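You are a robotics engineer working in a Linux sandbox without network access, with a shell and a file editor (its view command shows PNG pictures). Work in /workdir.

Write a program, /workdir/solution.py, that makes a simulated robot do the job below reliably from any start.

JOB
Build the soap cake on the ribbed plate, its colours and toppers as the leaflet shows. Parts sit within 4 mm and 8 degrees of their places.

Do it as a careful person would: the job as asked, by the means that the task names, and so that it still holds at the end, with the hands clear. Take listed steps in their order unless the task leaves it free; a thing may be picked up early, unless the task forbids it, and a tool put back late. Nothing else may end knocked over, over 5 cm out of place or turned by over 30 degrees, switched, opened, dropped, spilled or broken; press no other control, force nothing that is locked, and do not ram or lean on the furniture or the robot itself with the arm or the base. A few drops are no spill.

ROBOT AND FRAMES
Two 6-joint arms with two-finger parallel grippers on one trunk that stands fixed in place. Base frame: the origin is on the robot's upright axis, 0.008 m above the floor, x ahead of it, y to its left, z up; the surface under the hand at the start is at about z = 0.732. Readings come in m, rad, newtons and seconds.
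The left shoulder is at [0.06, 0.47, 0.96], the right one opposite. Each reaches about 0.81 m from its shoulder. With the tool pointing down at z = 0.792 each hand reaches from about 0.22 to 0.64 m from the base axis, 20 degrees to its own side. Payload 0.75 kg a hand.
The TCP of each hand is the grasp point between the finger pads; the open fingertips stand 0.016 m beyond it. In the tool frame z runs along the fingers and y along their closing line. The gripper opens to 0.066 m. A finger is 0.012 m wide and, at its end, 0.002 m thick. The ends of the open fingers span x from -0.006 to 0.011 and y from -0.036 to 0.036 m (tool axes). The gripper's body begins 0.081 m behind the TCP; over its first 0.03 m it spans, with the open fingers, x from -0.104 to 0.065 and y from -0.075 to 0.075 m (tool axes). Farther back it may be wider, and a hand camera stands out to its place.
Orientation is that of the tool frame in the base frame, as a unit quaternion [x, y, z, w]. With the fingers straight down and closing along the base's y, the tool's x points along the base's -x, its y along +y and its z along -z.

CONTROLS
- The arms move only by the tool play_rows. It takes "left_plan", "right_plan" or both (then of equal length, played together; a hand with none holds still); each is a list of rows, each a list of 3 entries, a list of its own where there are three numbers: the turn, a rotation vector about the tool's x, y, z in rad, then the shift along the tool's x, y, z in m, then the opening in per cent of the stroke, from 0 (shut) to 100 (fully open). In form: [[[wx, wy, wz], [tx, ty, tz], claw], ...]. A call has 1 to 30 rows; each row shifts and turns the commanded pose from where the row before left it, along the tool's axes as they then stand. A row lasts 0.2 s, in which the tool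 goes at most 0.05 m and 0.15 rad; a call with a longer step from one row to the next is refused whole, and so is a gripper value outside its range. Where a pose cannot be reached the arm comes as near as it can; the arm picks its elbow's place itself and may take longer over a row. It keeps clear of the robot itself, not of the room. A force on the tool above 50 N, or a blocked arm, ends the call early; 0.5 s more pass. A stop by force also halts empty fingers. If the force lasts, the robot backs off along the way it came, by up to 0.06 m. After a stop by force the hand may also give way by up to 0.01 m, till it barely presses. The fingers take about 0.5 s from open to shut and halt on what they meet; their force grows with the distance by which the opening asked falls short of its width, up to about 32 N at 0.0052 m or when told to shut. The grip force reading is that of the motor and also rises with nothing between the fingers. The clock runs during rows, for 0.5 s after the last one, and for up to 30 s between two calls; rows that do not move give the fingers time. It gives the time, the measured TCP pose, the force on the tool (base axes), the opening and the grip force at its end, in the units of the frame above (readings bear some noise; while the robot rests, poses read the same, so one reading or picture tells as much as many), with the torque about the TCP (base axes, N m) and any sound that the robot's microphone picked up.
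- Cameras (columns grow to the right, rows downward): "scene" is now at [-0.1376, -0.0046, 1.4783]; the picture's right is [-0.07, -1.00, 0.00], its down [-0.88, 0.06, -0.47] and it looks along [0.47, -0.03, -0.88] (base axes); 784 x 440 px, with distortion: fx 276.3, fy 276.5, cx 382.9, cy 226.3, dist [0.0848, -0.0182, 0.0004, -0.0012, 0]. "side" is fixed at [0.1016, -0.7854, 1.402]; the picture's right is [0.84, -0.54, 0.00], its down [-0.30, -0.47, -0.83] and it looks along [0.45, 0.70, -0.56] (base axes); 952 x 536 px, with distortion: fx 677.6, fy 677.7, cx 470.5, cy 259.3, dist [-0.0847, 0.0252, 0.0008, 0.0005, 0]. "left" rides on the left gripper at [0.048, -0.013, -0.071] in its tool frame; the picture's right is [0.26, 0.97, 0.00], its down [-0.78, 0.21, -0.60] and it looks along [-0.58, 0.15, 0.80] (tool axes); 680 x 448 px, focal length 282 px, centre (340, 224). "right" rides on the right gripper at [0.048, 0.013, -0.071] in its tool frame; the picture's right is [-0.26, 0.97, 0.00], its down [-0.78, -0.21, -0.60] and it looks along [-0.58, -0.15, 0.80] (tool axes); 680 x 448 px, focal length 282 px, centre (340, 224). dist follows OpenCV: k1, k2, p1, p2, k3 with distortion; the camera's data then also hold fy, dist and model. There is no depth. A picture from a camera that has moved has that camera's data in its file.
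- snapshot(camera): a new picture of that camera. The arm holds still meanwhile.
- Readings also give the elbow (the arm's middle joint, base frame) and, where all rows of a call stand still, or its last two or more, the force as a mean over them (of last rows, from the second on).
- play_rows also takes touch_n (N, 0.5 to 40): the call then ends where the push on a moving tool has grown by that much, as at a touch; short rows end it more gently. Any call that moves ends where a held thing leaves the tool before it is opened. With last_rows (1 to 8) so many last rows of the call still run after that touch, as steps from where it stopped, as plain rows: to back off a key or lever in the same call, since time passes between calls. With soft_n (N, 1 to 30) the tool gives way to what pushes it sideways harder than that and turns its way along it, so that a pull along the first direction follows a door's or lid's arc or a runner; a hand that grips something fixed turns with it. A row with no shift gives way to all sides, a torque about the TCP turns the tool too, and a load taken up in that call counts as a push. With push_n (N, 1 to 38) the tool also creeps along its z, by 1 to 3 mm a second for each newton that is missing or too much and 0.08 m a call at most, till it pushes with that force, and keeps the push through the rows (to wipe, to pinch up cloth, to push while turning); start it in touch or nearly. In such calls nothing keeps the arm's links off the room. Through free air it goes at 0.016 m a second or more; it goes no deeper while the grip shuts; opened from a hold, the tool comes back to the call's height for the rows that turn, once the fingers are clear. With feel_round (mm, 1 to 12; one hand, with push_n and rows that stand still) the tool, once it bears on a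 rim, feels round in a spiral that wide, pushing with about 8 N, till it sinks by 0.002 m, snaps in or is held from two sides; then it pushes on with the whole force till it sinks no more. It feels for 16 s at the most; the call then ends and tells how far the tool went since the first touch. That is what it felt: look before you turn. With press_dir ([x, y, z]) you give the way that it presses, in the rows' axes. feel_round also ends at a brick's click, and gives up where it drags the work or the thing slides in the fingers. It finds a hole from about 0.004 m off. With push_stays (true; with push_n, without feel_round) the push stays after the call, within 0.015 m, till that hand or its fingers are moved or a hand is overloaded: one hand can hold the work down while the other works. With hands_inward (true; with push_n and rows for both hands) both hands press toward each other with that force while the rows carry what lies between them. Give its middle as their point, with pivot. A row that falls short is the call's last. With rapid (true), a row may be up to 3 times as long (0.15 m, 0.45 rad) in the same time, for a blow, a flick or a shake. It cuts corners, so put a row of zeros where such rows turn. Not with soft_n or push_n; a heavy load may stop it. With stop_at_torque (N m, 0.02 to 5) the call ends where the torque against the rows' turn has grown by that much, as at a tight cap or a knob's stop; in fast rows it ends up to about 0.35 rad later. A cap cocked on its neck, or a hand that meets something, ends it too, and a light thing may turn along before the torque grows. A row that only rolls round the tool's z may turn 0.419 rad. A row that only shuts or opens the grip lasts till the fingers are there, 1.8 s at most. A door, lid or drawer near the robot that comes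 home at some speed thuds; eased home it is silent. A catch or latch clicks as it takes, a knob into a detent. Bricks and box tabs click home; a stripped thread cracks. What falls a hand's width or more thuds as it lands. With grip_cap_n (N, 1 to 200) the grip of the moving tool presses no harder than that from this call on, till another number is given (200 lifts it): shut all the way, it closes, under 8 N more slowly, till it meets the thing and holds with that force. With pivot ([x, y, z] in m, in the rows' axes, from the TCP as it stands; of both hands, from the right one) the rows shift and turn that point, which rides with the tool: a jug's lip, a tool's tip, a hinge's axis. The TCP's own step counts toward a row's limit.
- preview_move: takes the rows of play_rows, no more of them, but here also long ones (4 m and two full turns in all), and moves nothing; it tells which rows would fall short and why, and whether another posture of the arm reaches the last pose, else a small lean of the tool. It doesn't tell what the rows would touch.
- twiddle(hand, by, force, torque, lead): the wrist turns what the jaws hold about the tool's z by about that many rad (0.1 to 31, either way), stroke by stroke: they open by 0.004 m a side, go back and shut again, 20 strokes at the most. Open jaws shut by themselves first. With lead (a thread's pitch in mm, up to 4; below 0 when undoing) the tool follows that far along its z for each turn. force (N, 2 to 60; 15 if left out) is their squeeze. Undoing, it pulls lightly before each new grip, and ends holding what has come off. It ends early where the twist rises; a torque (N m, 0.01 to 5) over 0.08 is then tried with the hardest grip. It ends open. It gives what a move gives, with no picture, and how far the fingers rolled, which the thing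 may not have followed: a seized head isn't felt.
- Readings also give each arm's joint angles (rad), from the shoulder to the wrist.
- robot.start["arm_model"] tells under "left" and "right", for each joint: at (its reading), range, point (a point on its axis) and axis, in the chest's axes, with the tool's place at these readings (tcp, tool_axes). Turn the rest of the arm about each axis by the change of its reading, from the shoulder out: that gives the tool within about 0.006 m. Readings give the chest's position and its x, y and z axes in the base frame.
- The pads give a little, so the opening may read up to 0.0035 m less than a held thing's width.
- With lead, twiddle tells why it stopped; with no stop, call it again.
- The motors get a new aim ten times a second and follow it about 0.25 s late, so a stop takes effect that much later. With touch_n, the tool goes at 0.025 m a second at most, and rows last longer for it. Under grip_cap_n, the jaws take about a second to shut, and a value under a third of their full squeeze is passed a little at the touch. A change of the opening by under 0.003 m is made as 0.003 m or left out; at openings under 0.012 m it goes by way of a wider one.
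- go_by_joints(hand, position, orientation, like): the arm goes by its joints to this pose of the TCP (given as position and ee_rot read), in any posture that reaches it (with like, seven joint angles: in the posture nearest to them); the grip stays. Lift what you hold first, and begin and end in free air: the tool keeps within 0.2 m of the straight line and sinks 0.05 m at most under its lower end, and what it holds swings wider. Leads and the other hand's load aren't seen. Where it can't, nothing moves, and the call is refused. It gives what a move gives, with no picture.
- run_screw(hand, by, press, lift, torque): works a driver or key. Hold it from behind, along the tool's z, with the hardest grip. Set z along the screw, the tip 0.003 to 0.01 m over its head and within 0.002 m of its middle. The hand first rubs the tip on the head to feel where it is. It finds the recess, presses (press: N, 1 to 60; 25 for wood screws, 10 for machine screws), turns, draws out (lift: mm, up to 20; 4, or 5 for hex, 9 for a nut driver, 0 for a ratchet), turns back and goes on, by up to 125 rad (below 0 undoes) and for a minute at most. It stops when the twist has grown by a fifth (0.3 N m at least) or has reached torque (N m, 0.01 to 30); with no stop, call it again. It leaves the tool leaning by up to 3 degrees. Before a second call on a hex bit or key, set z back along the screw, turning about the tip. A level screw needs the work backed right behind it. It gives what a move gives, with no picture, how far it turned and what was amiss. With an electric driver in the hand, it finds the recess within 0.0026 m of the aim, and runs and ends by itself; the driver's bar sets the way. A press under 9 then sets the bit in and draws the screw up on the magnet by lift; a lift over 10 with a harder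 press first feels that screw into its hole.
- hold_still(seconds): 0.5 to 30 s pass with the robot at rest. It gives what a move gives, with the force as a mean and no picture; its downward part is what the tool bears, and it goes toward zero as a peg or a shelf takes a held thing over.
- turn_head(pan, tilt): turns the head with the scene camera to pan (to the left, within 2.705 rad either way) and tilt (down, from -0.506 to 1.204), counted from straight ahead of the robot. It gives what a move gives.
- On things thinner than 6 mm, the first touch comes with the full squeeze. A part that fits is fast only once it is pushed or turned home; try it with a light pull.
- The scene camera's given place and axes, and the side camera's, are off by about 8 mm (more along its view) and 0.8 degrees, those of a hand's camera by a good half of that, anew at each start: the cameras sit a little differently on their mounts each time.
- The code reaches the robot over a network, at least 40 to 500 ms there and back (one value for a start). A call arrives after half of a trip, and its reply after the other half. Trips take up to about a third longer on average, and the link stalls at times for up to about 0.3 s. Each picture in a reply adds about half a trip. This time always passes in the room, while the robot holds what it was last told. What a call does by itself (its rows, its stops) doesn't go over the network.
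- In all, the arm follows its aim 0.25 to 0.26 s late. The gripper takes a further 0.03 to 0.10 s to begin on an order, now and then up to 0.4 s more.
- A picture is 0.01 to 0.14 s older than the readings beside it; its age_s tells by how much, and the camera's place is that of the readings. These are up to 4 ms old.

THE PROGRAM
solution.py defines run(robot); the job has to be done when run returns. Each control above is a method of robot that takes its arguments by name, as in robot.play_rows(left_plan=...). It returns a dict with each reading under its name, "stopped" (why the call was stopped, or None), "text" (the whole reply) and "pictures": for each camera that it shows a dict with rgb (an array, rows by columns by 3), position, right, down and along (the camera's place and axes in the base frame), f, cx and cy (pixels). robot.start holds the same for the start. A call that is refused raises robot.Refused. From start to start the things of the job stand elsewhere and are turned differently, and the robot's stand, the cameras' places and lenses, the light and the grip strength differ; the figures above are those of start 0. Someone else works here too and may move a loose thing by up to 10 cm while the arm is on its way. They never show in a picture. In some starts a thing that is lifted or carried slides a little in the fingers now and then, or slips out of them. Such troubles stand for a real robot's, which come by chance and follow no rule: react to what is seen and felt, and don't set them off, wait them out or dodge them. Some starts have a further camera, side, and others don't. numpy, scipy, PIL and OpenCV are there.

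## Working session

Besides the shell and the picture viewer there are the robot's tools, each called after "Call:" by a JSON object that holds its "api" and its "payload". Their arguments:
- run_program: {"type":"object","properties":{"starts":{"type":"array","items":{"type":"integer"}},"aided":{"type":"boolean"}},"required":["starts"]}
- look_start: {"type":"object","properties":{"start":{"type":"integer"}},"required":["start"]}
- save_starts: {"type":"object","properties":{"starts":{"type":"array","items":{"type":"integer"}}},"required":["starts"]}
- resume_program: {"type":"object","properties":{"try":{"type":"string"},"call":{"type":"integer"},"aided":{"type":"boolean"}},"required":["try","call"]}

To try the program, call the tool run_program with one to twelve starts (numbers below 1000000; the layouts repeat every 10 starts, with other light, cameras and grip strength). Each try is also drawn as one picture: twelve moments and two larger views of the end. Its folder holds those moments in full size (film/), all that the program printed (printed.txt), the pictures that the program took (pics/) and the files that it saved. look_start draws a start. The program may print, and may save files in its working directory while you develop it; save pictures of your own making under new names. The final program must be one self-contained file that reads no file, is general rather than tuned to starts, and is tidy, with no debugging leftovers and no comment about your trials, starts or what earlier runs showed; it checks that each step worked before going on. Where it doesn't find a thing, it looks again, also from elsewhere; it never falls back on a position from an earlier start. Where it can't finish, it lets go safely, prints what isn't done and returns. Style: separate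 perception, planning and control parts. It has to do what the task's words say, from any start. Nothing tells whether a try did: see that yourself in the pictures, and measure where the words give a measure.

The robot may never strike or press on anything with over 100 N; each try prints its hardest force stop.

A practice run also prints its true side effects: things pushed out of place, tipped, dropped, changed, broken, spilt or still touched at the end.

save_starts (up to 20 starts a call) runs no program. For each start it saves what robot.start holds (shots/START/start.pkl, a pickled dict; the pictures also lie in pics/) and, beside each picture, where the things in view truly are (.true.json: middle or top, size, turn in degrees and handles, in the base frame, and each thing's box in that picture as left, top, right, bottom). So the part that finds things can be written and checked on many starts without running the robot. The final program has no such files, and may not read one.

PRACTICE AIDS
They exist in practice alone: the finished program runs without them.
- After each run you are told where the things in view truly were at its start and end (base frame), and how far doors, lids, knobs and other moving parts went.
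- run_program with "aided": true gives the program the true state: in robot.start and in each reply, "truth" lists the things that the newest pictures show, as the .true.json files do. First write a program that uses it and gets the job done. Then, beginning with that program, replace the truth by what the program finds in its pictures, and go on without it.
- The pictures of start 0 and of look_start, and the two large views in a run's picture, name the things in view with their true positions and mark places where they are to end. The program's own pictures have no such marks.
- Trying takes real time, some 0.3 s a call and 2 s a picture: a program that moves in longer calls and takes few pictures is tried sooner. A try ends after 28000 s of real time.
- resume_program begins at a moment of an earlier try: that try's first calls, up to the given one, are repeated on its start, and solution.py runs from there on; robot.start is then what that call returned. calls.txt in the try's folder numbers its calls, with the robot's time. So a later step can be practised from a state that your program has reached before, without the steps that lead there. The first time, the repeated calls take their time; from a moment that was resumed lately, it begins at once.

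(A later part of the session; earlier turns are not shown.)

```bash
cd /workdir && cat src/00_geometry.py src/10_armmodel.py src/20_shapes.py
```

```text
"""Build the soap cake that the leaflet shows, with two arms and their hand cameras.

The file has five parts: models (geometry, arms, things), perception, planning,
control, and the job itself. Poses are 4x4 matrices; units are metres and radians.
"""
from collections import Counter
from contextlib import contextmanager, suppress
from copy import copy
from dataclasses import dataclass, replace
from functools import cache, cached_property
from itertools import compress, islice, product

import cv2
import numpy as np
from scipy.optimize import least_squares, linear_sum_assignment
from scipy.spatial import ConvexHull
from scipy.spatial.transform import Rotation
from scipy.stats import siegelslopes


class Trouble(Exception):
    """A step did not work out; the job takes a new look and tries again."""


class Blocked(Trouble):
    """There is no way to bring a part to a place."""


# =============================================================================
# Models: geometry
# =============================================================================

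MM = 1e-3
DEG = np.pi / 180
X, Y, Z = np.eye(3)


def turn(axis, angle):
    """Pose(s) turned about axis 0, 1 or 2."""
    angle = np.asarray(angle, float)
    pose = np.tile(np.eye(4), angle.shape + (1, 1))
    a, b = (axis + 1) % 3, (axis + 2) % 3
    pose[..., a, a] = pose[..., b, b] = np.cos(angle)
    pose[..., b, a] = np.sin(angle)
    pose[..., a, b] = -pose[..., b, a]
    return pose


def shift(vector):
    vector = np.asarray(vector, float)
    pose = np.tile(np.eye(4), vector.shape[:-1] + (1, 1))
    pose[..., :3, 3] = vector
    return pose


def twist(six):
    """Pose from a rotation vector and a translation."""
    pose = shift(six[3:])
    pose[:3, :3] = cv2.Rodrigues(np.array(six[:3], float))[0]
    return pose


def untwist(pose):
    return np.r_[Rotation.from_matrix(pose[:3, :3]).as_rotvec(), pose[:3, 3]]


def swing(start, end):
    """The least turn that takes one direction into another."""
    axis = np.cross(start, end)
    return twist(np.r_[unit(axis) * np.arctan2(length(axis), start @ end), 0, 0, 0])


def about(point, move):
    """The same move, made about `point` instead of the origin."""
    return shift(point) @ move @ shift(-np.asarray(point))


def inv(pose):
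    return np.linalg.inv(pose)


def carry(pose, points):
    """Points of a pose's frame, in the frame that the pose is given in."""
    return points @ pose[:3, :3].T + pose[:3, 3]


def length(vectors):
    return np.linalg.norm(vectors, axis=-1)


def unit(vectors):
    return vectors / (length(vectors)[..., None] + 1e-12)


def wrap(angle, period=2 * np.pi):
    return (angle + period / 2) % period - period / 2


def heading(vector):
    return np.arctan2(vector[..., 1], vector[..., 0])


def tilt_of(pose):
    return np.arccos(np.clip(pose[..., 2, 2], -1, 1))


def ring(count, phase=0.0):
    angle = (np.arange(count) + phase) * 2 * np.pi / count
    return np.column_stack([np.cos(angle), np.sin(angle), np.zeros(count)])


class Solid:
    """A convex body, for lines of sight and for clearances."""

    def __init__(self, corners):
        self.corners = np.array(corners, float)
        planes = np.unique(ConvexHull(self.corners).equations.round(5), axis=0)
        self.normals, self.offsets = planes[:, :3], planes[:, 3]
        self.centre = (self.corners.min(0) + self.corners.max(0)) / 2
        self.radius = length(self.corners - self.centre).max()

    def distance(self, points):
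        return (points @ self.normals.T + self.offsets).max(-1)

    def hides(self, eye, points, margin):
        height = points @ self.normals.T + self.offsets - margin
        rate = (eye - points) @ self.normals.T + 1e-12
        crossing = -height / rate
        enter = np.where(rate < 0, crossing, 0).max(1, initial=0)
        leave = np.where(rate > 0, crossing, 1).min(1, initial=1)
        return enter < leave

    def outline(self, eye, count=40):
        """Points all round its outline, with the outline's direction and the outward one."""
        sight = unit(self.centre - eye)
        across = np.linalg.svd(sight[None])[2][1:]
        rays = self.corners - eye
        flat = rays @ across.T / np.maximum(rays @ sight, MM)[:, None]
        loop = self.corners[cv2.convexHull(flat.astype(np.float32), returnPoints=False)[:, 0]]
        steps = np.roll(loop, -1, 0) - loop
        way = np.r_[0, np.cumsum(length(steps @ across.T))]
        at = np.interp((np.arange(count) + 0.5) / count * way[-1], way, np.arange(len(way)))
        index = at.astype(int)
        points = loop[index] + steps[index] * (at - index)[:, None]
        return points, steps[index], points - self.centre


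def box(xs, ys, zs):
    return Solid(list(product(xs, ys, zs)))


# =============================================================================
# Models: the arms
# =============================================================================

UPPER_ARM = np.array([0.05971, 0, 0.29991])
FOREARM = 0.29993
HAND = 0.19995
STROKE = 0.066
JOINT_MIN = np.array([-2.2, -1.0, 0.36, -2.95, 0.09, -2.98])
JOINT_MAX = np.array([2.2, 1.2205, 2.85, 2.95, 2.12, 2.98])
PAD = np.array([3.5, 0, 15.5]) * MM     # midway between the fingertips, tool frame
CAMERA_AXES = [[-0.256, 0.96668, -0.00043], [-0.77485, -0.20547, -0.59782],
               [-0.57799, -0.1527, 0.80163]]
CAMERA_PLACE = [0.04895, 0.01272, -0.07177]
LINK_MASSES = [(1, 0.79, UPPER_ARM * 0.7), (2, 0.73, 0.19 * X), (4, 0.115, 0.047 * X),
               (5, 0.62, np.array([0.105, 0, 0.015]))]

# What calibration finds for an arm, and how large each error is expected to be.
OFFSET, SAG, MOUNT, BASE = (slice(i, i + 6) for i in range(0, 24, 6))
TIPS = slice(24, 27)
ERROR_SPREAD = np.r_[0.02, 0.02, 0.02, 0.05, 0.05, 0.05,
                     1e-6, 0.002, 0.004, 0.01, 0.01, 0.1,
                     [0.008] * 3, [0.005] * 3, [0.007] * 3, [0.005] * 3, [0.001] * 3]


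def finger_solids(width):
    """Blade and root of both fingers, in the tool frame."""
    blade = np.array([*product((-1.5, 8.5), (0, 1.8), [15.5]),
                      *product((-23.4, 20.6), (6.2, 28), [-45])]) * MM
    root = np.array([*product((-16, 17), (8, 28), [-25]), *product((-28, 28), (8, 40), [-40]),
                     *product((-28, 28), (8, 40), [-70])]) * MM
    return [Solid((part + width / 2 * Y) * [1, side, 1])
            for side in (1, -1) for part in (blade, root)]


def tool_pose(tip, bearing, lean, roll=0.0):
    """Tool with its fingertips at `tip`, the fingers leaning toward `bearing`."""
    return shift(tip) @ turn(2, bearing) @ turn(1, np.pi - lean) @ turn(2, roll) @ shift(-PAD)


class ArmModel:
    """One arm's kinematics, both as its motors read it and as it truly is."""

    def __init__(self, side, start):
        self.side = side
        self.outward = 1 if side == "left" else -1
        self.signs = np.array([-1, 1, 1, -1, 1, -1]) if side == "left" else np.ones(6)
        self.shoulder = np.add(start["arm_model"][side]["point"][1], [0, 0, 0.9604])
        self.mount = shift(CAMERA_PLACE)
        self.mount[:3, :3] = Rotation.from_matrix(np.transpose(CAMERA_AXES)).as_matrix()
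        if side == "left":
            self.mount = np.diag([1, -1, 1, 1]) @ self.mount @ np.diag([-1, 1, 1, 1])
        self.errors = np.zeros(len(ERROR_SPREAD))

    def links(self, q):
        """Frames of the six links, and of the tool."""
        steps = (shift(self.shoulder) @ turn(2, q[0]), turn(1, q[1]),
                 shift(UPPER_ARM) @ turn(1, q[2] - np.pi / 2), shift(FOREARM * X) @ turn(0, q[3]),
                 turn(1, q[4]), turn(0, q[5]), shift(HAND * X) @ turn(1, np.pi / 2))
        frames = [steps[0]]
        for step in steps[1:]:
            frames.append(frames[-1] @ step)
        return np.array(frames)

    @staticmethod
    def _axes(frames):
        return frames[np.arange(6), :3, [2, 1, 1, 0, 1, 0]], frames[:6, :3, 3]

    def nominal(self, q):
        return self.links(q)[-1]

    def jacobian(self, q, point=(0, 0, 0)):
        """Turn and shift, per joint, of a point of the tool frame."""
        frames = self.links(q)
        axes, pivots = self._axes(frames)
        return np.vstack([axes.T, np.cross(axes, carry(frames[-1], np.array(point)) - pivots).T])

    def gravity(self, q):
        """Torque of the arm's own weight on each joint."""
        frames = self.links(q)
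        axes, pivots = self._axes(frames)
        torque = np.zeros(6)
        for link, mass, place in LINK_MASSES:
            lever = carry(frames[link], place) - pivots
            moment = axes[:, 1] * lever[:, 0] - axes[:, 0] * lever[:, 1]
            torque[:link + 1] += 9.81 * mass * moment[:link + 1]
        return torque

    def _flange(self, q, errors, torque=None):
        torque = self.gravity(q) if torque is None else torque
        base = about(self.shoulder, twist(errors[BASE]))
        return base @ self.nominal(q + errors[OFFSET] + errors[SAG] * torque)

    def tool(self, q):
        return self._flange(q, self.errors) @ shift(self.errors[TIPS])

    def camera(self, q, errors=None, torque=None):
        errors = self.errors if errors is None else errors
        return self._flange(q, errors, torque) @ self.mount @ twist(errors[MOUNT])

    def camera_in_tool(self, errors=None):
        errors = self.errors if errors is None else errors
        return shift(-errors[TIPS]) @ self.mount @ twist(errors[MOUNT])

    def postures(self, tools):
        """Motor angles for many true tool poses at once; NaN for those out of reach."""
        tools = inv(twist(self.errors[BASE])) @ shift(-self.shoulder) @ tools
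        wrist = (tools @ shift(-self.errors[TIPS] - HAND * Z))[..., :3, 3]
        reach, upper = length(wrist), length(UPPER_ARM)
        slope = np.arctan2(length(wrist[..., :2]), wrist[..., 2])
        with np.errstate(invalid="ignore"):
            above = np.arccos((upper ** 2 + reach ** 2 - FOREARM ** 2) / (2 * upper * reach))
            below = np.arccos((FOREARM ** 2 + reach ** 2 - upper ** 2) / (2 * FOREARM * reach))
        waist = heading(wrist)
        shoulder = slope - above - np.arctan2(UPPER_ARM[0], UPPER_ARM[2])
        elbow = slope + below - shoulder
        m = turn(1, np.pi / 2 - shoulder - elbow) @ turn(2, -waist) @ tools @ turn(1, -np.pi / 2)
        q = np.stack([waist, shoulder, elbow, np.arctan2(m[..., 1, 0], -m[..., 2, 0]),
                      np.arccos(m[..., 0, 0].clip(-1, 1)), np.arctan2(m[..., 0, 1], m[..., 0, 2])], -1)
        usual_torque = np.array([0, 7, 3.5, 0, 0.3, 0])
        return q - self.errors[OFFSET] - self.errors[SAG] * usual_torque

    def solve(self, tool, near, point=PAD):
        """Motor angles close to `near` that put `point` of the tool exactly in place.

        The orientation gives way where the arm is stretched or the wrist is straight.
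        """
        q = np.array(near, float)
        weight = np.r_[[0.05] * 3, [1] * 3]
        free = np.ones(6)
        for _ in range(12):
            now = self.tool(q)
            miss = np.r_[now[:3, :3] @ untwist(inv(now) @ tool)[:3],
                         carry(tool, point) - carry(now, point)] * weight
            rates = self.jacobian(q, point) * weight[:, None] * free
            step = np.linalg.solve(rates.T @ rates + 2e-6 * np.eye(6),
                                   rates.T @ miss + 2e-6 * (near - q) * free)
            q += step / max(1, np.abs(step).max() / 0.2)
            free *= (q >= JOINT_MIN) & (q <= JOINT_MAX)
            q = np.clip(q, JOINT_MIN, JOINT_MAX)
            if np.abs(step).max() < 1e-4:
                break
        return q

    def sharpen(self, q, pose, turn_noise, place_noise):
        """Blend coarse joint readings with a finer reading of the tool's pose."""
        now = self.nominal(q)
        weight = 1 / np.r_[[turn_noise] * 3, [place_noise] * 3]
        miss = np.r_[now[:3, :3] @ untwist(inv(now) @ pose)[:3], pose[:3, 3] - now[:3, 3]]
        rates = self.jacobian(q) * weight[:, None]
        return q + np.linalg.solve(rates.T @ rates + np.eye(6) / 0.0015 ** 2,
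                                   rates.T @ (miss * weight))


# =============================================================================
# Models: the things on the table
# =============================================================================

# Proportions of the kit; its size is measured anew at each run.
PLATE = dict(radius=98, brim=8, floor=8.9, rim_in=81.9, rim_out=86.3, rim=15,
             rib_from=32.3, rib_width=2.65, rib=14.45)
WEDGE = dict(inner=28.15, hole_at=56.3, outer=80.5, gap=2.28, height=44.7, hole=4.47,
             band_low=16.5, band_high=22.7)
CORE = dict(radius=26.5, height=61.2, hole=4.4)
PEG = dict(radius=3.5, height=11)
HEADS = {  # mean outline above the peg, as radius and height
    "swirl": [(10.3, 11), (12.1, 15), (10.9, 22), (7, 29), (0.4, 36.5)],
    "rose": [(15.8, 11), (18.4, 17), (16.3, 27.5), (10.4, 38), (0.4, 49.3)],
    "berry": [(7.7, 11), (11.2, 13), (11.9, 16.5), (11.8, 20), (11.2, 24), (9.1, 28), (5.7, 31),
              (2.5, 32.6)],
}
LYING = {"swirl": (60, 112), "rose": (46, 112), "berry": (64,)}   # degrees from upright
RACK = dict(pitch=50, width=44, height=19)

# The leaflet's layout, in widths of the sheet from the middle of its lower edge.
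SHEET_HEIGHT = 0.707
SHEET_LEAN = 28.5 * DEG
PANEL_COLUMNS = np.linspace(-0.476, 0.476, 5)
PANEL_ROWS = np.linspace(0.635, 0.024, 4)
ICON_INSET = np.array([0.026, 0.022])
TOP_VIEW, TOP_VIEW_RADIUS = np.array([0.297, 0.111]), 0.068

# What tells an edge in a picture: the thing's colour ends, it gets darker, the shade changes
# on the thing, it changes from the thing to one of the same colour, or either of the first two.
PAINT, SHADE, CREASE, FAINT, DULL = range(5)
EDGE = np.dtype([(name, float, 3) for name in ("point", "along", "outward", "front", "back")]
                + [("sign", int), ("rough", float)])


def marks(points, along, outward, front, back=None, sign=PAINT, rough=0.0):
    """Points of an edge, which shows where the face `front` is seen and `back` is not."""
    edge = np.zeros(len(points), EDGE)
    values = points, along, outward, front, -front if back is None else back, sign, rough
    for name, value in zip(EDGE.names, values):
        edge[name] = value
    return edge


def corner(points, one, other, inward=False):
    """The edge between two faces, as an outline from either side."""
    outward = (one + other) * (-1 if inward else 1)
    return [marks(points, np.cross(one, other), outward, *faces, sign=DULL if inward else PAINT)
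            for faces in ((one, other), (other, one))]


def crease(points, one, other):
    return marks(points, np.cross(one, other), one - other, one, -other, CREASE)


def hole_edge(radius, height):
    spokes = ring(16)
    return marks(spokes * radius + height * Z, np.cross(Z, spokes), -spokes, Z, sign=SHADE)


def between(start, end, count):
    return start + np.outer((np.arange(count) + 0.7) / (count + 0.4), end - start)


def lathe(profile, sides=24):
    return Solid(np.vstack([ring(sides) * radius + height * Z for radius, height in profile]))


@dataclass(eq=False)
class Shape:
    """A kind of thing. Its frame has z up and the origin in its underside."""
    name: str
    solids: list
    edges: list
    roughness: tuple = ()           # of each solid's outline, where the solids are round
    undersides: tuple = (-Z,)       # directions that can point down at rest
    period: float = 2 * np.pi       # of its symmetry about z; 0 if it is round

    def __post_init__(self):
        self.corners = np.vstack([solid.corners for solid in self.solids])
        self.height = self.corners[:, 2].max()
        self.centre = self.height / 2 * Z
        self.radius = length(self.corners - self.centre).max()

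    def scaled(self, factor):
        edges = [edge.copy() for edge in self.edges]
        for edge in edges:
            edge["point"] *= factor
        return replace(self, edges=edges,
                       solids=[Solid(solid.corners * factor) for solid in self.solids])

    def rests(self, turns):
        """For each underside, the poses in which it lies on it with its centre over the origin."""
        poses = []
        for down in self.undersides:
            lying = turn(1, np.arccos(-down[2])) @ turn(2, -heading(down))
            lying[:3, 3] = -np.r_[carry(lying, self.centre)[:2], min(self.corners @ lying[2, :3])]
            period = self.period if abs(down[2]) == 1 else 2 * np.pi
            poses.append(turn(2, np.arange(turns if period else 1) * period / turns) @ lying)
        return poses

    def edges_from(self, eye):
        """Its edges that face an eye, given in the shape's own frame."""
        outlines = [marks(*solid.outline(eye), unit(eye - solid.centre), rough=rough)
                    for solid, rough in zip(self.solids, self.roughness)]
        edges = np.concatenate(self.edges + outlines)
        sight = unit(eye - edges["point"])
        front, back = ((edges[face] * sight).sum(1) for face in ("front", "back"))
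        edges = edges[(front > 0.1) & (back < -0.1 * (edges["sign"] == CREASE))]
        for solid in self.solids[:-1]:
            edges = edges[~solid.hides(eye, edges["point"], -0.2 * MM)]
        return edges


def plate_shape(radius, brim, floor, rim_in, rim_out, rim, rib_from, rib_width, rib):
    spokes = ring(96, 0.5)
    edges = corner(spokes * radius + brim * Z, spokes, Z) + corner(spokes * radius, spokes, -Z)
    walls = [(spokes * rim_out, spokes, rim), (spokes * rim_in, -spokes, rim)]
    for along, side in product(ring(8, 0.5), (1, -1)):
        face = side * np.cross(Z, along)
        walls.append((between(along * rib_from, along * rim_in * 0.94, 10) + face * rib_width / 2,
                      face, rib))
    for foot, face, height in walls:
        edges += corner(foot + height * Z, face, Z, inward=True)
        edges += corner(foot + floor * Z, face, -Z, inward=True)
    body = lathe([(radius, 0), (radius, brim), (rim_out, floor)], 32)
    return Shape("plate", [body], edges, period=np.pi / 4)


def wedge_shape(inner, hole_at, outer, gap, height, hole, band_low, band_high):
    half = np.pi / 8
    narrow = inner * np.tan(half) - gap / np.cos(half)
    arc = np.linspace(-1, 1, 7) * (half - np.arcsin(gap / outer))
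    plan = np.array([[inner, narrow, 0], [inner, -narrow, 0]]
                    + [[outer * np.cos(a), outer * np.sin(a), 0] for a in arc]) - hole_at * X
    ends = np.roll(plan, -1, 0)
    faces = unit(np.cross(ends - plan, Z))
    edges = [hole_edge(hole, height)]
    for start, end, face, before in zip(plan, ends, faces, np.roll(faces, 1, 0)):
        line = between(start, end, round(length(end - start) / outer * 20))
        for level, band, cap in ((height, band_high, Z), (0, band_low, -Z)):
            edges += corner(line + level * Z, face, cap) + [crease(line + level * Z, face, cap)]
            edges.append(marks(line[::2] + band * Z, end - start, -cap, face))
        edges += corner(between(start, start + height * Z, 10), face, before)
    return Shape("wedge", [Solid(np.vstack([plan, plan + height * Z]))], edges,
                 undersides=(-Z, Z, faces[1], faces[-1], X, -X))


def core_shape(radius, height, hole):
    body = lathe([(radius, 0), (radius, height)], 48)
    spokes = ring(32)
    edges = [hole_edge(hole, height), crease(spokes * radius + height * Z, spokes, Z),
             crease(spokes * radius, spokes, -Z)]
    return Shape("core", [body], edges, (0,), (-Z, Z, X), period=0)


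def topper_shape(name, radius, height):
    profile = np.array(HEADS[name]) * MM
    solids = [lathe(profile), lathe([(radius, 0), (radius, height * 1.3)])]
    rough = profile[:, 0].max() * (0.015 if name == "berry" else 0.05)
    undersides = (-Z, *(np.sin(a * DEG) * X - np.cos(a * DEG) * Z for a in LYING[name]))
    return Shape(name, solids, [], (rough, 0), undersides, period=0)


def rack_shape(holes, pitch, width, height):
    plan = ring(4, 0.5) * [holes * pitch, width, 0] / np.sqrt(2)
    edges = []
    for start, end in zip(plan, np.roll(plan, -1, 0)):
        line, face = between(start, end, 10), unit(np.cross(end - start, Z))
        edges += corner(line, face, -Z) + corner(line + height * Z, face, Z)
    return Shape(f"rack of {holes}", [Solid(np.vstack([plan, plan + height * Z]))], edges,
                 period=np.pi)


def fingers_shape(width):
    """The fingers as their own hand's camera sees them, in the tool frame."""
    lines = [((-1.5, 0, 15.5), (-16, 4.1, -24.5), X), ((-1.5, 0, 15.5), (8.5, 0, 15.5), -Z),
             ((8.5, 1.7, 15.5), (14.5, 14.8, -14.5), -Y)]
    edges = []
    for side, (start, end, darker) in product((1, -1), lines):
        start, end = (np.array([start, end]) * MM + width / 2 * Y) * [1, side, 1]
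        edges.append(marks(between(start, end, 14), end - start, darker * [1, side, 1], -Z,
                           sign=SHADE))
    return Shape("fingers", finger_solids(width), edges)


OPEN_FINGERS = fingers_shape(STROKE)


def on_sheet(spots, width):
    """Places on the leaflet's print, in the leaflet's frame, whose x points behind it."""
    return np.asarray(spots) * width @ [-Y, np.sin(SHEET_LEAN) * X + np.cos(SHEET_LEAN) * Z]


def leaflet_shape(width):
    right, up = on_sheet(np.eye(2), 1)
    edges = []

    def line(start, end, outward, **look):
        start, end = on_sheet([start, end], width)
        edges.append(marks(between(start, end, 20), end - start, outward, np.cross(right, up),
                           **look))

    line((-0.5, 0), (0.5, 0), -up)
    for side in (1, -1):
        line((side / 2, 0), (side / 2, SHEET_HEIGHT / 4), side * right)
        for x in PANEL_COLUMNS:
            line((x, PANEL_ROWS[0]), (x, PANEL_ROWS[2]), side * right, sign=SHADE, rough=0.7 * MM)
        for y in PANEL_ROWS:
            line((PANEL_COLUMNS[0], y), (PANEL_COLUMNS[-1], y), side * up, sign=SHADE,
                 rough=0.7 * MM)
    sheet = on_sheet(list(product((-0.5, 0.5), (0, SHEET_HEIGHT))), width)
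    return Shape("leaflet", [Solid(np.vstack([sheet, sheet * [1.2, 1, 0]]))], edges)


def kit_shapes(scale):
    def metres(proportions):
        return {name: value * MM for name, value in proportions.items()}

    shapes = [plate_shape(**metres(PLATE)), wedge_shape(**metres(WEDGE)),
              core_shape(**metres(CORE)), *(topper_shape(name, **metres(PEG)) for name in HEADS),
              *(rack_shape(holes, **metres(RACK)) for holes in (4, 5))]
    return {shape.name: shape.scaled(scale) for shape in shapes}


def least_move(shape, start, end):
    """The move that takes a shape from one pose to another, with no needless spin if it is round."""
    if shape.period:
        return end @ inv(start)
    return shift(end[:3, 3]) @ swing(start[:3, 2], end[:3, 2]) @ shift(-start[:3, 3])


def at_rest(shape, pose, level):
    """The pose into which a shape settles on a level surface."""
    down = min((pose[:3, :3] @ side for side in shape.undersides), key=lambda side: side[2])
    if shape.period or pose[2, 2] > 0.9:
        pose = about(carry(pose, shape.centre), swing(down, -Z)) @ pose
    return shift((level - carry(pose, shape.corners)[:, 2].min()) * Z) @ pose


def centred(shape, in_hand):
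    """The pose in the tool frame into which closing fingers push a shape."""
    across = carry(in_hand, shape.corners)[:, 1]
    return shift(-(across.min() + across.max()) / 2 * Y) @ in_hand


@dataclass(eq=False)
class Thing:
    shape: Shape
    colour: str
    pose: np.ndarray
    seen_from: float = np.inf       # distance of the nearest look at it so far

    @property
    def centre(self):
        return carry(self.pose, self.shape.centre)

    @property
    def corners(self):
        return carry(self.pose, self.shape.corners)

    @property
    def kind(self):
        return self.colour, self.shape.name

    def distance(self, points):
        local = carry(inv(self.pose), points)
        return np.min([solid.distance(local) for solid in self.shape.solids], axis=0)

    def hides(self, eye, points, margin):
        hidden = np.zeros(len(points), bool)
        aside = length(np.cross(unit(points - eye), self.centre - eye))
        near = aside < self.shape.radius + margin
        if near.any():
            back = inv(self.pose)
            for solid in self.shape.solids:
                hidden[near] |= solid.hides(carry(back, eye), carry(back, points[near]), margin)
        return hidden


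@dataclass(frozen=True)
class Place:
    """A place in the cake. Slots count leftward from the far one; None is the middle."""
    colour: str
    name: str
    slot: int | None

    @property
    def kind(self):
        return self.colour, self.name

    def __str__(self):
        where = "the middle" if self.slot is None else f"slot {self.slot}"
        return f"the {self.colour} {self.name} in {where}"
```

```bash
cd /workdir && cat src/50_planning.py
```

```text
# =============================================================================
# Planning: places, grasps and clearances
# =============================================================================

RELAY_COST = 6.0        # of setting a part down on the way and taking it anew
PLATFORM = Thing(Shape("platform", [box((-0.4, 0.185), (-0.62, 0.62), (0, 0.838))]
                       + [box((-0.02, 0.14), (y - 0.08, y + 0.08), (0, 1.02)) for y in (-0.47, 0.47)],
                       []), "white", np.eye(4))


def socket_depth(place, world):
    """How far a part goes down from where it could first catch on an edge."""
    depths = {"wedge": PLATE["rim"] - PLATE["floor"], "core": WEDGE["height"]}
    return depths.get(place.name, PEG["height"]) * world.scale * MM


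@cache
def hand_points():
    """Points on the shut hand, the way each moves as it opens, and the room each should have."""
    def grid(*spans):
        return np.array(list(product(*(np.linspace(*span) for span in spans)))) * MM

    blade, root = finger_solids(0)[:2]
    up = np.r_[np.linspace(0, 0.45, 10), 0.6, 0.8][:, None, None]
    finger = np.vstack([*(blade.corners[:4] * (1 - up) + blade.corners[4:] * up), root.corners,
                        grid((-10, 10, 2), (40, 40, 1), (-40, -40, 1))])
    body = np.vstack([grid((40, 68, 3), (-28, 28, 4), (-90, -60, 2)),         # camera
                      grid((-25, 25, 3), (-75, 75, 7), (-68, -68, 1)),        # rail
                      grid((-110, -45, 4), (-25, 25, 3), (-76, -76, 1)),      # bracket
                      grid((-110, -110, 1), (-25, 25, 2), (-135, -105, 2)),
                      *(ring(6) * 0.045 + z * Z for z in (-0.14, -0.2))])     # wrist
    points = np.vstack([finger, finger * [1, -1, 1], body])
    opens = np.outer(np.repeat([0.5, -0.5, 0], [len(finger), len(finger), len(body)]), Y)
    return points, opens, np.interp(PAD[2] - points[:, 2], [0.015, 0.075], [0.5 * MM, 6 * MM])


def gaps(points, things, level):
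    """Distance of points from the table and from things, as far as that is small."""
    flat = points.reshape(-1, 3)
    gap = np.minimum(flat[:, 2] - level, 0.03)
    for thing in [*things, PLATFORM]:
        corners = thing.corners
        near = np.flatnonzero(flat[:, 2] < corners[:, 2].max() + 0.03)
        near = near[((flat[near] > corners.min(0) - 0.03) & (flat[near] < corners.max(0) + 0.03)).all(1)]
        gap[near] = np.minimum(gap[near], thing.distance(flat[near]))
    return gap.reshape(points.shape[:-1])


def spare_room(tools, openings, things, level, load=()):
    """For each tool pose, the hand's least distance from anything, beyond what it needs."""
    points, opens, needed = hand_points()
    points = points + opens * np.reshape(openings, (-1, 1, 1))
    turned, places = np.swapaxes(tools[:, :3, :3], 1, 2), tools[:, None, :3, 3]
    room = (gaps(points @ turned + places, things, level) - needed).min(1)
    return np.minimum(room, gaps(load @ turned + places, things, level).min(1)) if len(load) else room


def posture_cost(q):
    """How awkward postures are; infinite for those that the arm cannot take."""
    shoulder, elbow, forearm, wrist, roll = np.moveaxis(q[..., 1:], -1, 0)
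    cost = ((0.6 - elbow).clip(0) / 0.2) ** 2 + ((0.55 - wrist).clip(0) / 0.2) ** 2
    cost += 0.15 * forearm ** 2 + 0.05 * roll ** 2 + ((wrist - 1.7).clip(0) / 0.3) ** 2
    folded = (wrist > 1.55) & (np.abs(roll) > 2.2)
    cost += ((shoulder - 1.13).clip(0) / 0.04) ** 2
    margin = np.array([0.06, 0, 0.06, 0.06, 0.04, 0.06])
    within = ((q > JOINT_MIN + margin) & (q < JOINT_MAX - margin)).all(-1)
    return np.where(within & ~folded, cost, np.inf)


@dataclass(eq=False)
class Grasp:
    pose: np.ndarray        # of the tool, in the part's frame
    width: float
    family: tuple           # grasps of one family differ only by their lean
    lean: int               # degrees from the part's axis; positive puts the camera low
    cost: float


def make_grasp(family, tip, bearing, width, lean, cost, skew=0, beyond=0):
    pose = about(tip, turn(2, bearing) @ turn(0, skew * DEG)) @ tool_pose(tip, 0, lean * DEG)
    return Grasp(pose @ shift(beyond * Z), width, (family, bearing, skew), lean, cost)


def topper_grasps(shape, size):
    """Across the widest part of the head; at the end of the arm's reach, just short of that."""
    radius, height = max(HEADS[shape.name])
    tip, radius = (19 if shape.name == "berry" else height) * size * Z, radius * size
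    for lean in (*range(-100, 101, 10), 45):
        yield make_grasp("full", tip, 0, 2 * radius, lean, 0, beyond=3 * MM)
    for lean, short in product((45, 48, 51, 54, 56), (0.1, 0.25, 0.4, 0.55, 0.7)):
        yield make_grasp("short", tip, 0, 2 * radius * (1 - short ** 2 / 3), lean, 5 + 40 * short,
                         beyond=-short * radius)


def core_grasps(shape, size):
    for lean in range(-170, 181, 10):
        tip = shape.centre + (shape.height / 2 - 9 * MM) * np.cos(lean * DEG) * Z
        yield make_grasp("full", tip, 0, 2 * CORE["radius"] * size, lean, lean_cost(lean))


def wedge_grasps(shape, size):
    """Between two points of the wedge's plan: end to end is best, the others give a longer reach."""
    inner, outer = (np.array([WEDGE["inner"], WEDGE["outer"]]) - WEDGE["hole_at"])[:, None] * size * X
    chords = [("full", inner, outer, 0)]
    for face in shape.undersides[2:4]:
        far = shape.corners[np.argmin(shape.corners @ face)] * [1, 1, 0]
        chords += [("side", far, far + face * np.ptp(shape.corners @ face), 1.5),
                   ("edge", inner + far[1] * 0.2 * Y, 0.75 * far + 0.25 * outer, 8)]
    nose = inner + np.array([15, 15.4, 0]) * size
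    chords.append(("nose", nose, nose * [1, -1, 1], 12))
    for (name, one, other, cost), way, lean in product(chords, (1, -1), range(-170, 181, 10)):
        bearing, width = heading(other - one) + way * np.pi / 2, length(other - one)
        heights = {name: shape.height / 2 + 7 * size * np.cos(lean * DEG)}
        if abs(lean) <= 50:
            heights[f"high {name}"] = shape.height - 9 * MM
        skews = (0, 6, -6) if name == "full" and abs(lean) <= 50 else (0,)
        for (family, height), skew in product(heights.items(), skews):
            yield make_grasp(family, (one + other) / 2 + height * Z, bearing, width, lean,
                             cost + lean_cost(lean) + abs(skew) / 6 + (family != name), skew)


def lean_cost(lean):
    return (np.sin((lean - 10) * DEG) / 0.6) ** 2


def grasps_of(shape, scale):
    maker = {"wedge": wedge_grasps, "core": core_grasps}.get(shape.name, topper_grasps)
    return list(maker(shape, scale * MM))


def nearest_grasp(grasps, shape, in_hand):
    """Which of the grasps is most like the way a part sits in the hand."""
    axes = slice(0, 3) if shape.period else slice(2, 3)
    return int(np.argmin([np.linalg.norm(grasp.pose[axes, :3] - in_hand[:3, axes].T)
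                          + 10 * length(inv(grasp.pose)[:3, 3] - in_hand[:3, 3]) for grasp in grasps]))


def holding(shape, pose, in_hand, like):
    """The tool pose, as much like another as it can be, that holds a shape in a pose."""
    return least_move(shape, like @ in_hand, pose) @ like


def opening_for(width, taking):
    return np.minimum(width + (18 if taking else 8) * MM, STROKE)


# =============================================================================
# Planning: which hand takes a part how, and where it sets it down
# =============================================================================

@dataclass
class Stand:
    """A hand at a part, to take it or to set it down."""
    side: str
    grasp: Grasp
    tool: np.ndarray
    q: np.ndarray
    cost: float


class Stands:
    """All the ways in which either hand can hold a part that is in one of some poses."""

    def __init__(self, models, shape, grasps, poses, taking):
        spins = turn(2, np.arange(0, 1 if shape.period else 360, 15) * DEG)
        holds = spins[:, None] @ np.array([grasp.pose for grasp in grasps])
        slopes = np.einsum("pi,sgij->psgj", poses[:, 2, :3], holds[..., :3, 1:3])
        level = np.abs(slopes[..., 0]) < (0.4 if shape.period else 0.14)
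        pose, spin, grasp = np.nonzero(level & (slopes[..., 1] < -0.55))
        tools = poses[pose] @ holds[spin, grasp]
        q = np.array([model.postures(tools) for model in models])
        cost = posture_cost(q) + np.array([each.cost for each in grasps])[grasp] / 2
        cost += (0.8 + tools[:, 2, 2]).clip(0) * 8
        self.arm, kept = np.nonzero(np.isfinite(cost))
        self.pose, self.grasp, self.tool = pose[kept], grasp[kept], tools[kept]
        self.q, self.cost = q[self.arm, kept], cost[self.arm, kept]
        self.hold = self.arm * len(grasps) + self.grasp
        self.opening = opening_for(np.array([each.width for each in grasps]), taking)[self.grasp]
        self.unchecked = np.ones(len(kept), bool)

    def check(self, chosen, things, level):
        """Add the cost of tight room to the chosen ones; tells whether that changed anything."""
        chosen = np.flatnonzero(chosen & self.unchecked)
        room = spare_room(self.tool[chosen], self.opening[chosen], things, level)
        tight = (1 - room / (5 * MM)).clip(0)
        self.cost[chosen] += np.where(room < -2 * MM, np.inf, 2 * tight ** 2 + 8 * (room < 0))
        self.unchecked[chosen] = False
        return len(chosen) > 0


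def least(count, index, values):
    result = np.full(count, np.inf)
    np.minimum.at(result, index, values)
    return result


class Transfer:
    """The cheapest chain of grasps that brings a part to its seat, by way of the table if need be.

    With no seat, the part is only to be put aside on a roomy spot.
    """

    def __init__(self, models, world, thing, seat, shunned):
        self.models, self.world, self.thing, self.shunned = models, world, thing, shunned
        self.others, self.aside = world.others(thing), seat is None
        self.grasps = grasps_of(thing.shape, world.scale)
        self.holds = len(models) * len(self.grasps)
        self.leans = np.array([grasp.lean for grasp in self.grasps])
        self.goal = self.stands(np.zeros((0, 4, 4)) if self.aside else seat[None], taking=False)
        self.goal.check(True, self.others, world.level)
        if thing.shape.name in HEADS:       # the camera has to look in under the head at the peg
            self.goal.cost += (30 - self.leans[self.goal.grasp]).clip(0, 45) * 0.2
        self.finish = least(self.holds, self.goal.hold, self.goal.cost)

    def stands(self, poses, taking):
        stands = Stands(self.models, self.thing.shape, self.grasps, poses, taking)
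        for side, q in self.shunned:
            same_arm = stands.arm == [model.side for model in self.models].index(side)
            stands.cost += 3 * same_arm * (np.abs(stands.q - q).max(1, initial=0) < 0.15)
        return stands

    @cached_property
    def relay_poses(self):
        """Ways to lie on free spots of the table, and what speaks against each."""
        world, shape = self.world, self.thing.shape
        spots = world.table_spots(0.02)
        reach = np.array([length((spots - model.shoulder)[:, :2]) for model in self.models])
        room = np.min([other.distance(spots + 8 * MM * Z) for other in [*self.others, PLATFORM]], 0)
        cost = ((shape.radius + (0.1 if self.aside else 0.04) - room).clip(0) / 0.025) ** 2
        cost += 2 * length(spots - self.thing.centre) + 2 * length(spots - world.plate.centre)
        cost[(room < 0.9 * shape.radius + 0.006) | (reach.min(0) > 0.66)] = np.inf
        rank = cost + 8 * (reach.max(0) - 0.6).clip(0, 0.15)
        rests = np.concatenate(shape.rests(16))
        poses, costs = [np.zeros((0, 4, 4))], [[]]
        while len(poses) <= 14 and np.isfinite(rank.min()):
            best = rank.argmin()
            poses.append(shift(spots[best]) @ rests)
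            costs.append(cost[best] + (tilt_of(rests) > 0.1))
            rank[length(spots - spots[best]) < 0.07] = np.inf
        return np.concatenate(poses), np.concatenate(costs)

    @cached_property
    def relay(self):
        return self.stands(self.relay_poses[0], taking=True)

    @cached_property
    def tipping(self):
        """Cost of holding a part one way and setting it down as if held in another."""
        families = [grasp.family for grasp in self.grasps]
        family = np.array([families.index(each) for each in families])
        tip = np.abs(wrap(self.leans - self.leans[:, None], 360))
        allowed = (family == family[:, None]) & (tip <= (0 if self.thing.shape.name in HEADS else 20))
        same_arm = np.kron(np.eye(len(self.models)), allowed) > 0
        return np.where(same_arm, np.tile(tip * 0.25, (len(self.models),) * 2), np.inf)

    def chain(self, first):
        """The best hold to begin with, given what each costs; its total; the first relay stand."""
        direct = first + self.finish
        if direct.min() <= first.min() + RELAY_COST + 2:
            return direct.argmin(), direct.min(), None
        relay, spot_costs = self.relay, self.relay_poses[1]
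        for _ in range(60):
            holding, layers = self.finish, []
            for _ in range(3):
                lying = least(len(spot_costs), relay.pose, relay.cost + holding[relay.hold])
                if self.aside:
                    lying[:] = 0
                putting = relay.cost + (lying + spot_costs)[relay.pose] + RELAY_COST
                layers.append((holding, putting))
                holding = np.minimum(holding, (least(self.holds, relay.hold, putting)
                                               + self.tipping).min(1))
            total, start = (first + holding).min(), (first + holding).argmin()
            hold, stops = start, []
            for fewer, putting in reversed(layers):
                if holding[hold] < fewer[hold]:
                    stops.append((putting + self.tipping[hold, relay.hold]).argmin())
                    there = relay.pose == relay.pose[stops[-1]]
                    hold = relay.hold[there][(relay.cost + fewer[relay.hold])[there].argmin()]
                holding = fewer
            if not relay.check(np.isin(relay.pose, relay.pose[stops]), self.others, self.world.level):
                return start, total, stops[0] if stops else None
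        return 0, np.inf, None

    def stand(self, stands, index, hold, cost):
        return Stand(self.models[stands.arm[index]].side, self.grasps[hold % len(self.grasps)],
                     stands.tool[index], stands.q[index], cost)

    def ways_to_take(self, thing):
        start = self.stands(thing.pose[None], taking=True)
        start.check(True, self.world.others(thing), self.world.level)
        return start, least(self.holds, start.hold, start.cost)

    def take(self):
        """How to take the part from where it lies; None if no chain leads on from there."""
        start, costs = self.ways_to_take(self.thing)
        hold, total, _ = self.chain(costs)
        if np.isinf(total):
            return None
        return self.stand(start, np.where(start.hold == hold, start.cost, np.inf).argmin(), hold, total)

    def put(self, side, in_hand):
        """Where to take the held part next, and whether that is its seat."""
        first = np.full(self.holds, np.inf)
        arm = [model.side for model in self.models].index(side)
        first[arm * len(self.grasps) + nearest_grasp(self.grasps, self.thing.shape, in_hand)] = 0
        hold, total, stop = self.chain(first)
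        if np.isinf(total):
            return None, False
        if stop is not None:
            return self.stand(self.relay, stop, hold, total), False
        index = np.where(self.goal.hold == hold, self.goal.cost, np.inf).argmin()
        return self.stand(self.goal, index, hold, total), True


def release_pose(place, world):
    """Where a part is let go: toppers drop the last bit, so the fingers stay off the cake."""
    return world.seat(place) @ shift((3 * MM if place.name in HEADS else 0) * Z)


def pair_up(models, world, parts, places):
    """Parts with places, in the pairing that needs the fewest relays, the hardest place first."""
    parts = list(filter(world.on_cake, parts)) or parts
    transfers = [Transfer(models, world, parts[0], release_pose(place, world), []) for place in places]
    takes = [transfers[0].ways_to_take(part)[1] for part in parts]
    costs = np.array([[min((take + transfer.finish).min(), 3 * RELAY_COST)
                       for transfer in transfers] for take in takes])
    pairs = sorted(zip(*linear_sum_assignment(costs)), key=lambda pair: -transfers[pair[1]].finish.min())
    return [(parts[i], places[j]) for i, j in pairs]


# =============================================================================
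# Planning: making room
# =============================================================================

SHOVE = 0.022           # how far one stroke of the fingertips moves a thing


def parts_in_the_way(models, world, part, place):
    """The loose parts without which a part could be brought to its place."""
    bare = copy(world)
    bare.loose = [thing for thing in world.loose if thing is part or thing.shape.name in RACKS]
    transfer = Transfer(models, bare, part, release_pose(place, world), [])
    take = transfer.take()
    if take is None:
        return []
    tools = np.array([take.tool, transfer.goal.tool[transfer.goal.cost.argmin()]])
    openings = [opening_for(take.grasp.width, taking) for taking in (True, False)]
    return [thing for thing in world.loose
            if thing not in bare.loose and spare_room(tools, openings, [thing], 0).min() < 0]


def strokes_on_part(world, part):
    """Start, end and cost of fingertip strokes that push a part to where it has more room."""
    others, (low, high) = [*world.others(part), PLATFORM], np.percentile(part.corners[:, 2], [0, 100])
    for way in ring(16):
        swept = part.corners + np.outer([0.4, 0.8, 1.2], SHOVE * way)[:, None] + 2 * MM * Z
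        if gaps(swept, others, world.level).min() > -2 * MM:
            goal = part.centre + SHOVE * way
            cost = 100 * length(goal - 0.4 * X) - 300 * min(0.07, *(other.distance(goal) for other in others))
            back = (part.centre + way * ((part.corners - part.centre) @ way).min()) * [1, 1, 0]
            for height, run_up in product(((low + high) / 2, high - 5 * MM), (0, 0.008, 0.016, 0.026)):
                yield back + height * Z - run_up * way, back + height * Z + SHOVE * way, cost + 40 * height


def strokes_on_plate(models, world, place):
    """The same for strokes that draw the plate by its rim, so that a place comes nearer."""
    for slot in set(range(8)) - {filled.slot for filled in world.built}:
        way = world.plate.pose[:3, :3] @ ring(8)[slot]
        rim = world.plate.pose[:3, 3] + (PLATE["rim_in"] * way + (PLATE["floor"] + 2) * Z) * world.scale * MM
        reach = min(length(world.seat(place)[:3, 3] + SHOVE * way - model.shoulder) for model in models)
        yield rim - 0.012 * way, rim + (SHOVE - 0.005) * way, 300 * reach


def best_shove(models, world, moved, strokes):
    """The arm, its posture and the tool's first and last pose for the best of some strokes."""
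    best, best_cost = None, np.inf
    ends, costs = np.swapaxes([stroke[:2] for stroke in strokes], 0, 1), [stroke[2] for stroke in strokes]
    staying = [thing for thing in world.things if thing not in moved]
    for model, aside, lean, roll in product(models, (0, -40, 40), (0, 20, 40, 50), (0, -90, 90)):
        bearing = heading(moved[0].centre - model.shoulder) + aside * DEG
        tools = tool_pose(ends, bearing, lean * DEG, roll * DEG)
        q = model.postures(tools)
        room = np.minimum(spare_room(tools[0], 0, world.things, world.level),
                          spare_room(tools[1], 0, staying, world.level))
        cost = costs + posture_cost(q).max(0) + np.where(room < -MM, np.inf, (1 - room / 0.003).clip(0))
        if cost.min() < best_cost:
            best, best_cost = (model.side, q[0, cost.argmin()], *tools[:, cost.argmin()]), cost.min()
    return best


# =============================================================================
# Planning: viewpoints and routes
# =============================================================================

def backed(tool, distance):
    """A tool pose drawn back and up, so that its camera still sees where it was."""
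    return shift(distance * unit(Z - tool[:3, 2])) @ tool


def lookout(model, world, stand, part, opening):
    """A posture drawn back from a grasp, with room for the hand and a full view of the part."""
    def worth(q):
        camera = Camera(model.camera(q))
        room = spare_room(model.tool(q)[None], opening, world.things, world.level)[0]
        return min(room, 0.015) / 0.01 + camera.frames(camera.project(part.corners), 25).mean()

    tools = [shift(up * MM * Z) @ stand.tool @ shift((aside * X - back * Z) * MM)
             for aside in (0, 20, 40) for up, back in ((5, 70), (20, 60), (40, 40), (70, 20))]
    return max((model.solve(tool, stand.q) for tool in tools), key=worth)


def viewpoints(model, world, targets, distances, rng, leans=(0, 45)):
    """Safe postures, chosen by chance, from which the hand's camera looks at one of the targets."""
    count = 1500
    tools = tool_pose(PAD, rng.uniform(-np.pi, np.pi, count), rng.uniform(*leans, count) * DEG,
                      rng.normal(0, 1.2, count))
    rays = unit(np.outer(rng.uniform(-0.35, -0.2, count), X) + 0.15 * model.outward * Y + Z)
    aims = tools @ shift(model.mount[:3, 3] + rays * rng.uniform(*distances, (count, 1)))
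    tools = shift(rng.choice(targets, count) - aims[:, :3, 3]) @ tools
    q = model.postures(tools)
    easy = np.flatnonzero(posture_cost(q) < 1)[:300]
    return q[easy[spare_room(tools[easy], STROKE, world.things, world.level + 0.075) > 0.02]]


def varied_viewpoints(model, world, count, rng):
    """Postures that look at the plate and differ as much as they can, in a short tour."""
    q = viewpoints(model, world, [world.plate.centre], (0.21, 0.36), rng)
    chosen = [q[0]] if len(q) else []
    while 0 < len(chosen) < count:
        apart = length((q[:, None] - chosen) * [4, 3, 3, 1.5, 2, 1]).min(1)
        chosen.append(q[apart.argmax()])
    return sorted(chosen, key=lambda posture: posture[5] + posture[3])


def best_viewpoint(models, world, points, weights, within, rng, leans=(0, 45)):
    """The arm and posture that see the most of some points from nearer than `within`."""
    best, best_worth = None, 0
    for model in models:
        for q in viewpoints(model, world, points, (0.6 * within, 0.9 * within), rng, leans)[:40]:
            camera = Camera(model.camera(q), fingers=Thing(OPEN_FINGERS, "white", model.tool(q)))
            near = length(points - camera.eye) < within
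            seen = camera.shows(points[near], world.things, -MM)
            worth = weights[near][seen].sum() * (1 - 0.1 * posture_cost(q))
            if worth > best_worth:
                best, best_worth = (model.side, q), worth
    return best


def route(model, start, goal, opening, things, level, load=()):
    """Postures from one to another, arching up and drawing in as far as is needed to stay clear."""
    share = np.linspace(0, 1, 25)[:, None]
    bump, tries = np.sin(np.pi * share) ** 0.7, []
    for lift, draw in ((0, 0), (0.05, 0), (0.12, 0), (0.22, 0), (0.15, 0.2), (0.25, 0.45), (0.4, 0.6)):
        path = start + (goal - start) * share + bump * [0, -lift - draw, 1.3 * draw, 0, 0, 0]
        tools = np.array([model.tool(q) for q in path])
        room = spare_room(tools, opening, things, level + 0.04, load)
        short = np.minimum(0.015, np.linspace(room[0], room[-1], len(room))) - room
        stride = np.clip(0.14 // (np.abs(np.diff(path, axis=0)).sum(1).mean() + 1e-6), 1, 4)
        tries.append((short.max(), path[int(stride)::int(stride)]))
        if short.max() < 2 * MM:
            break
    return min(tries, key=lambda pair: pair[0])[1]
```

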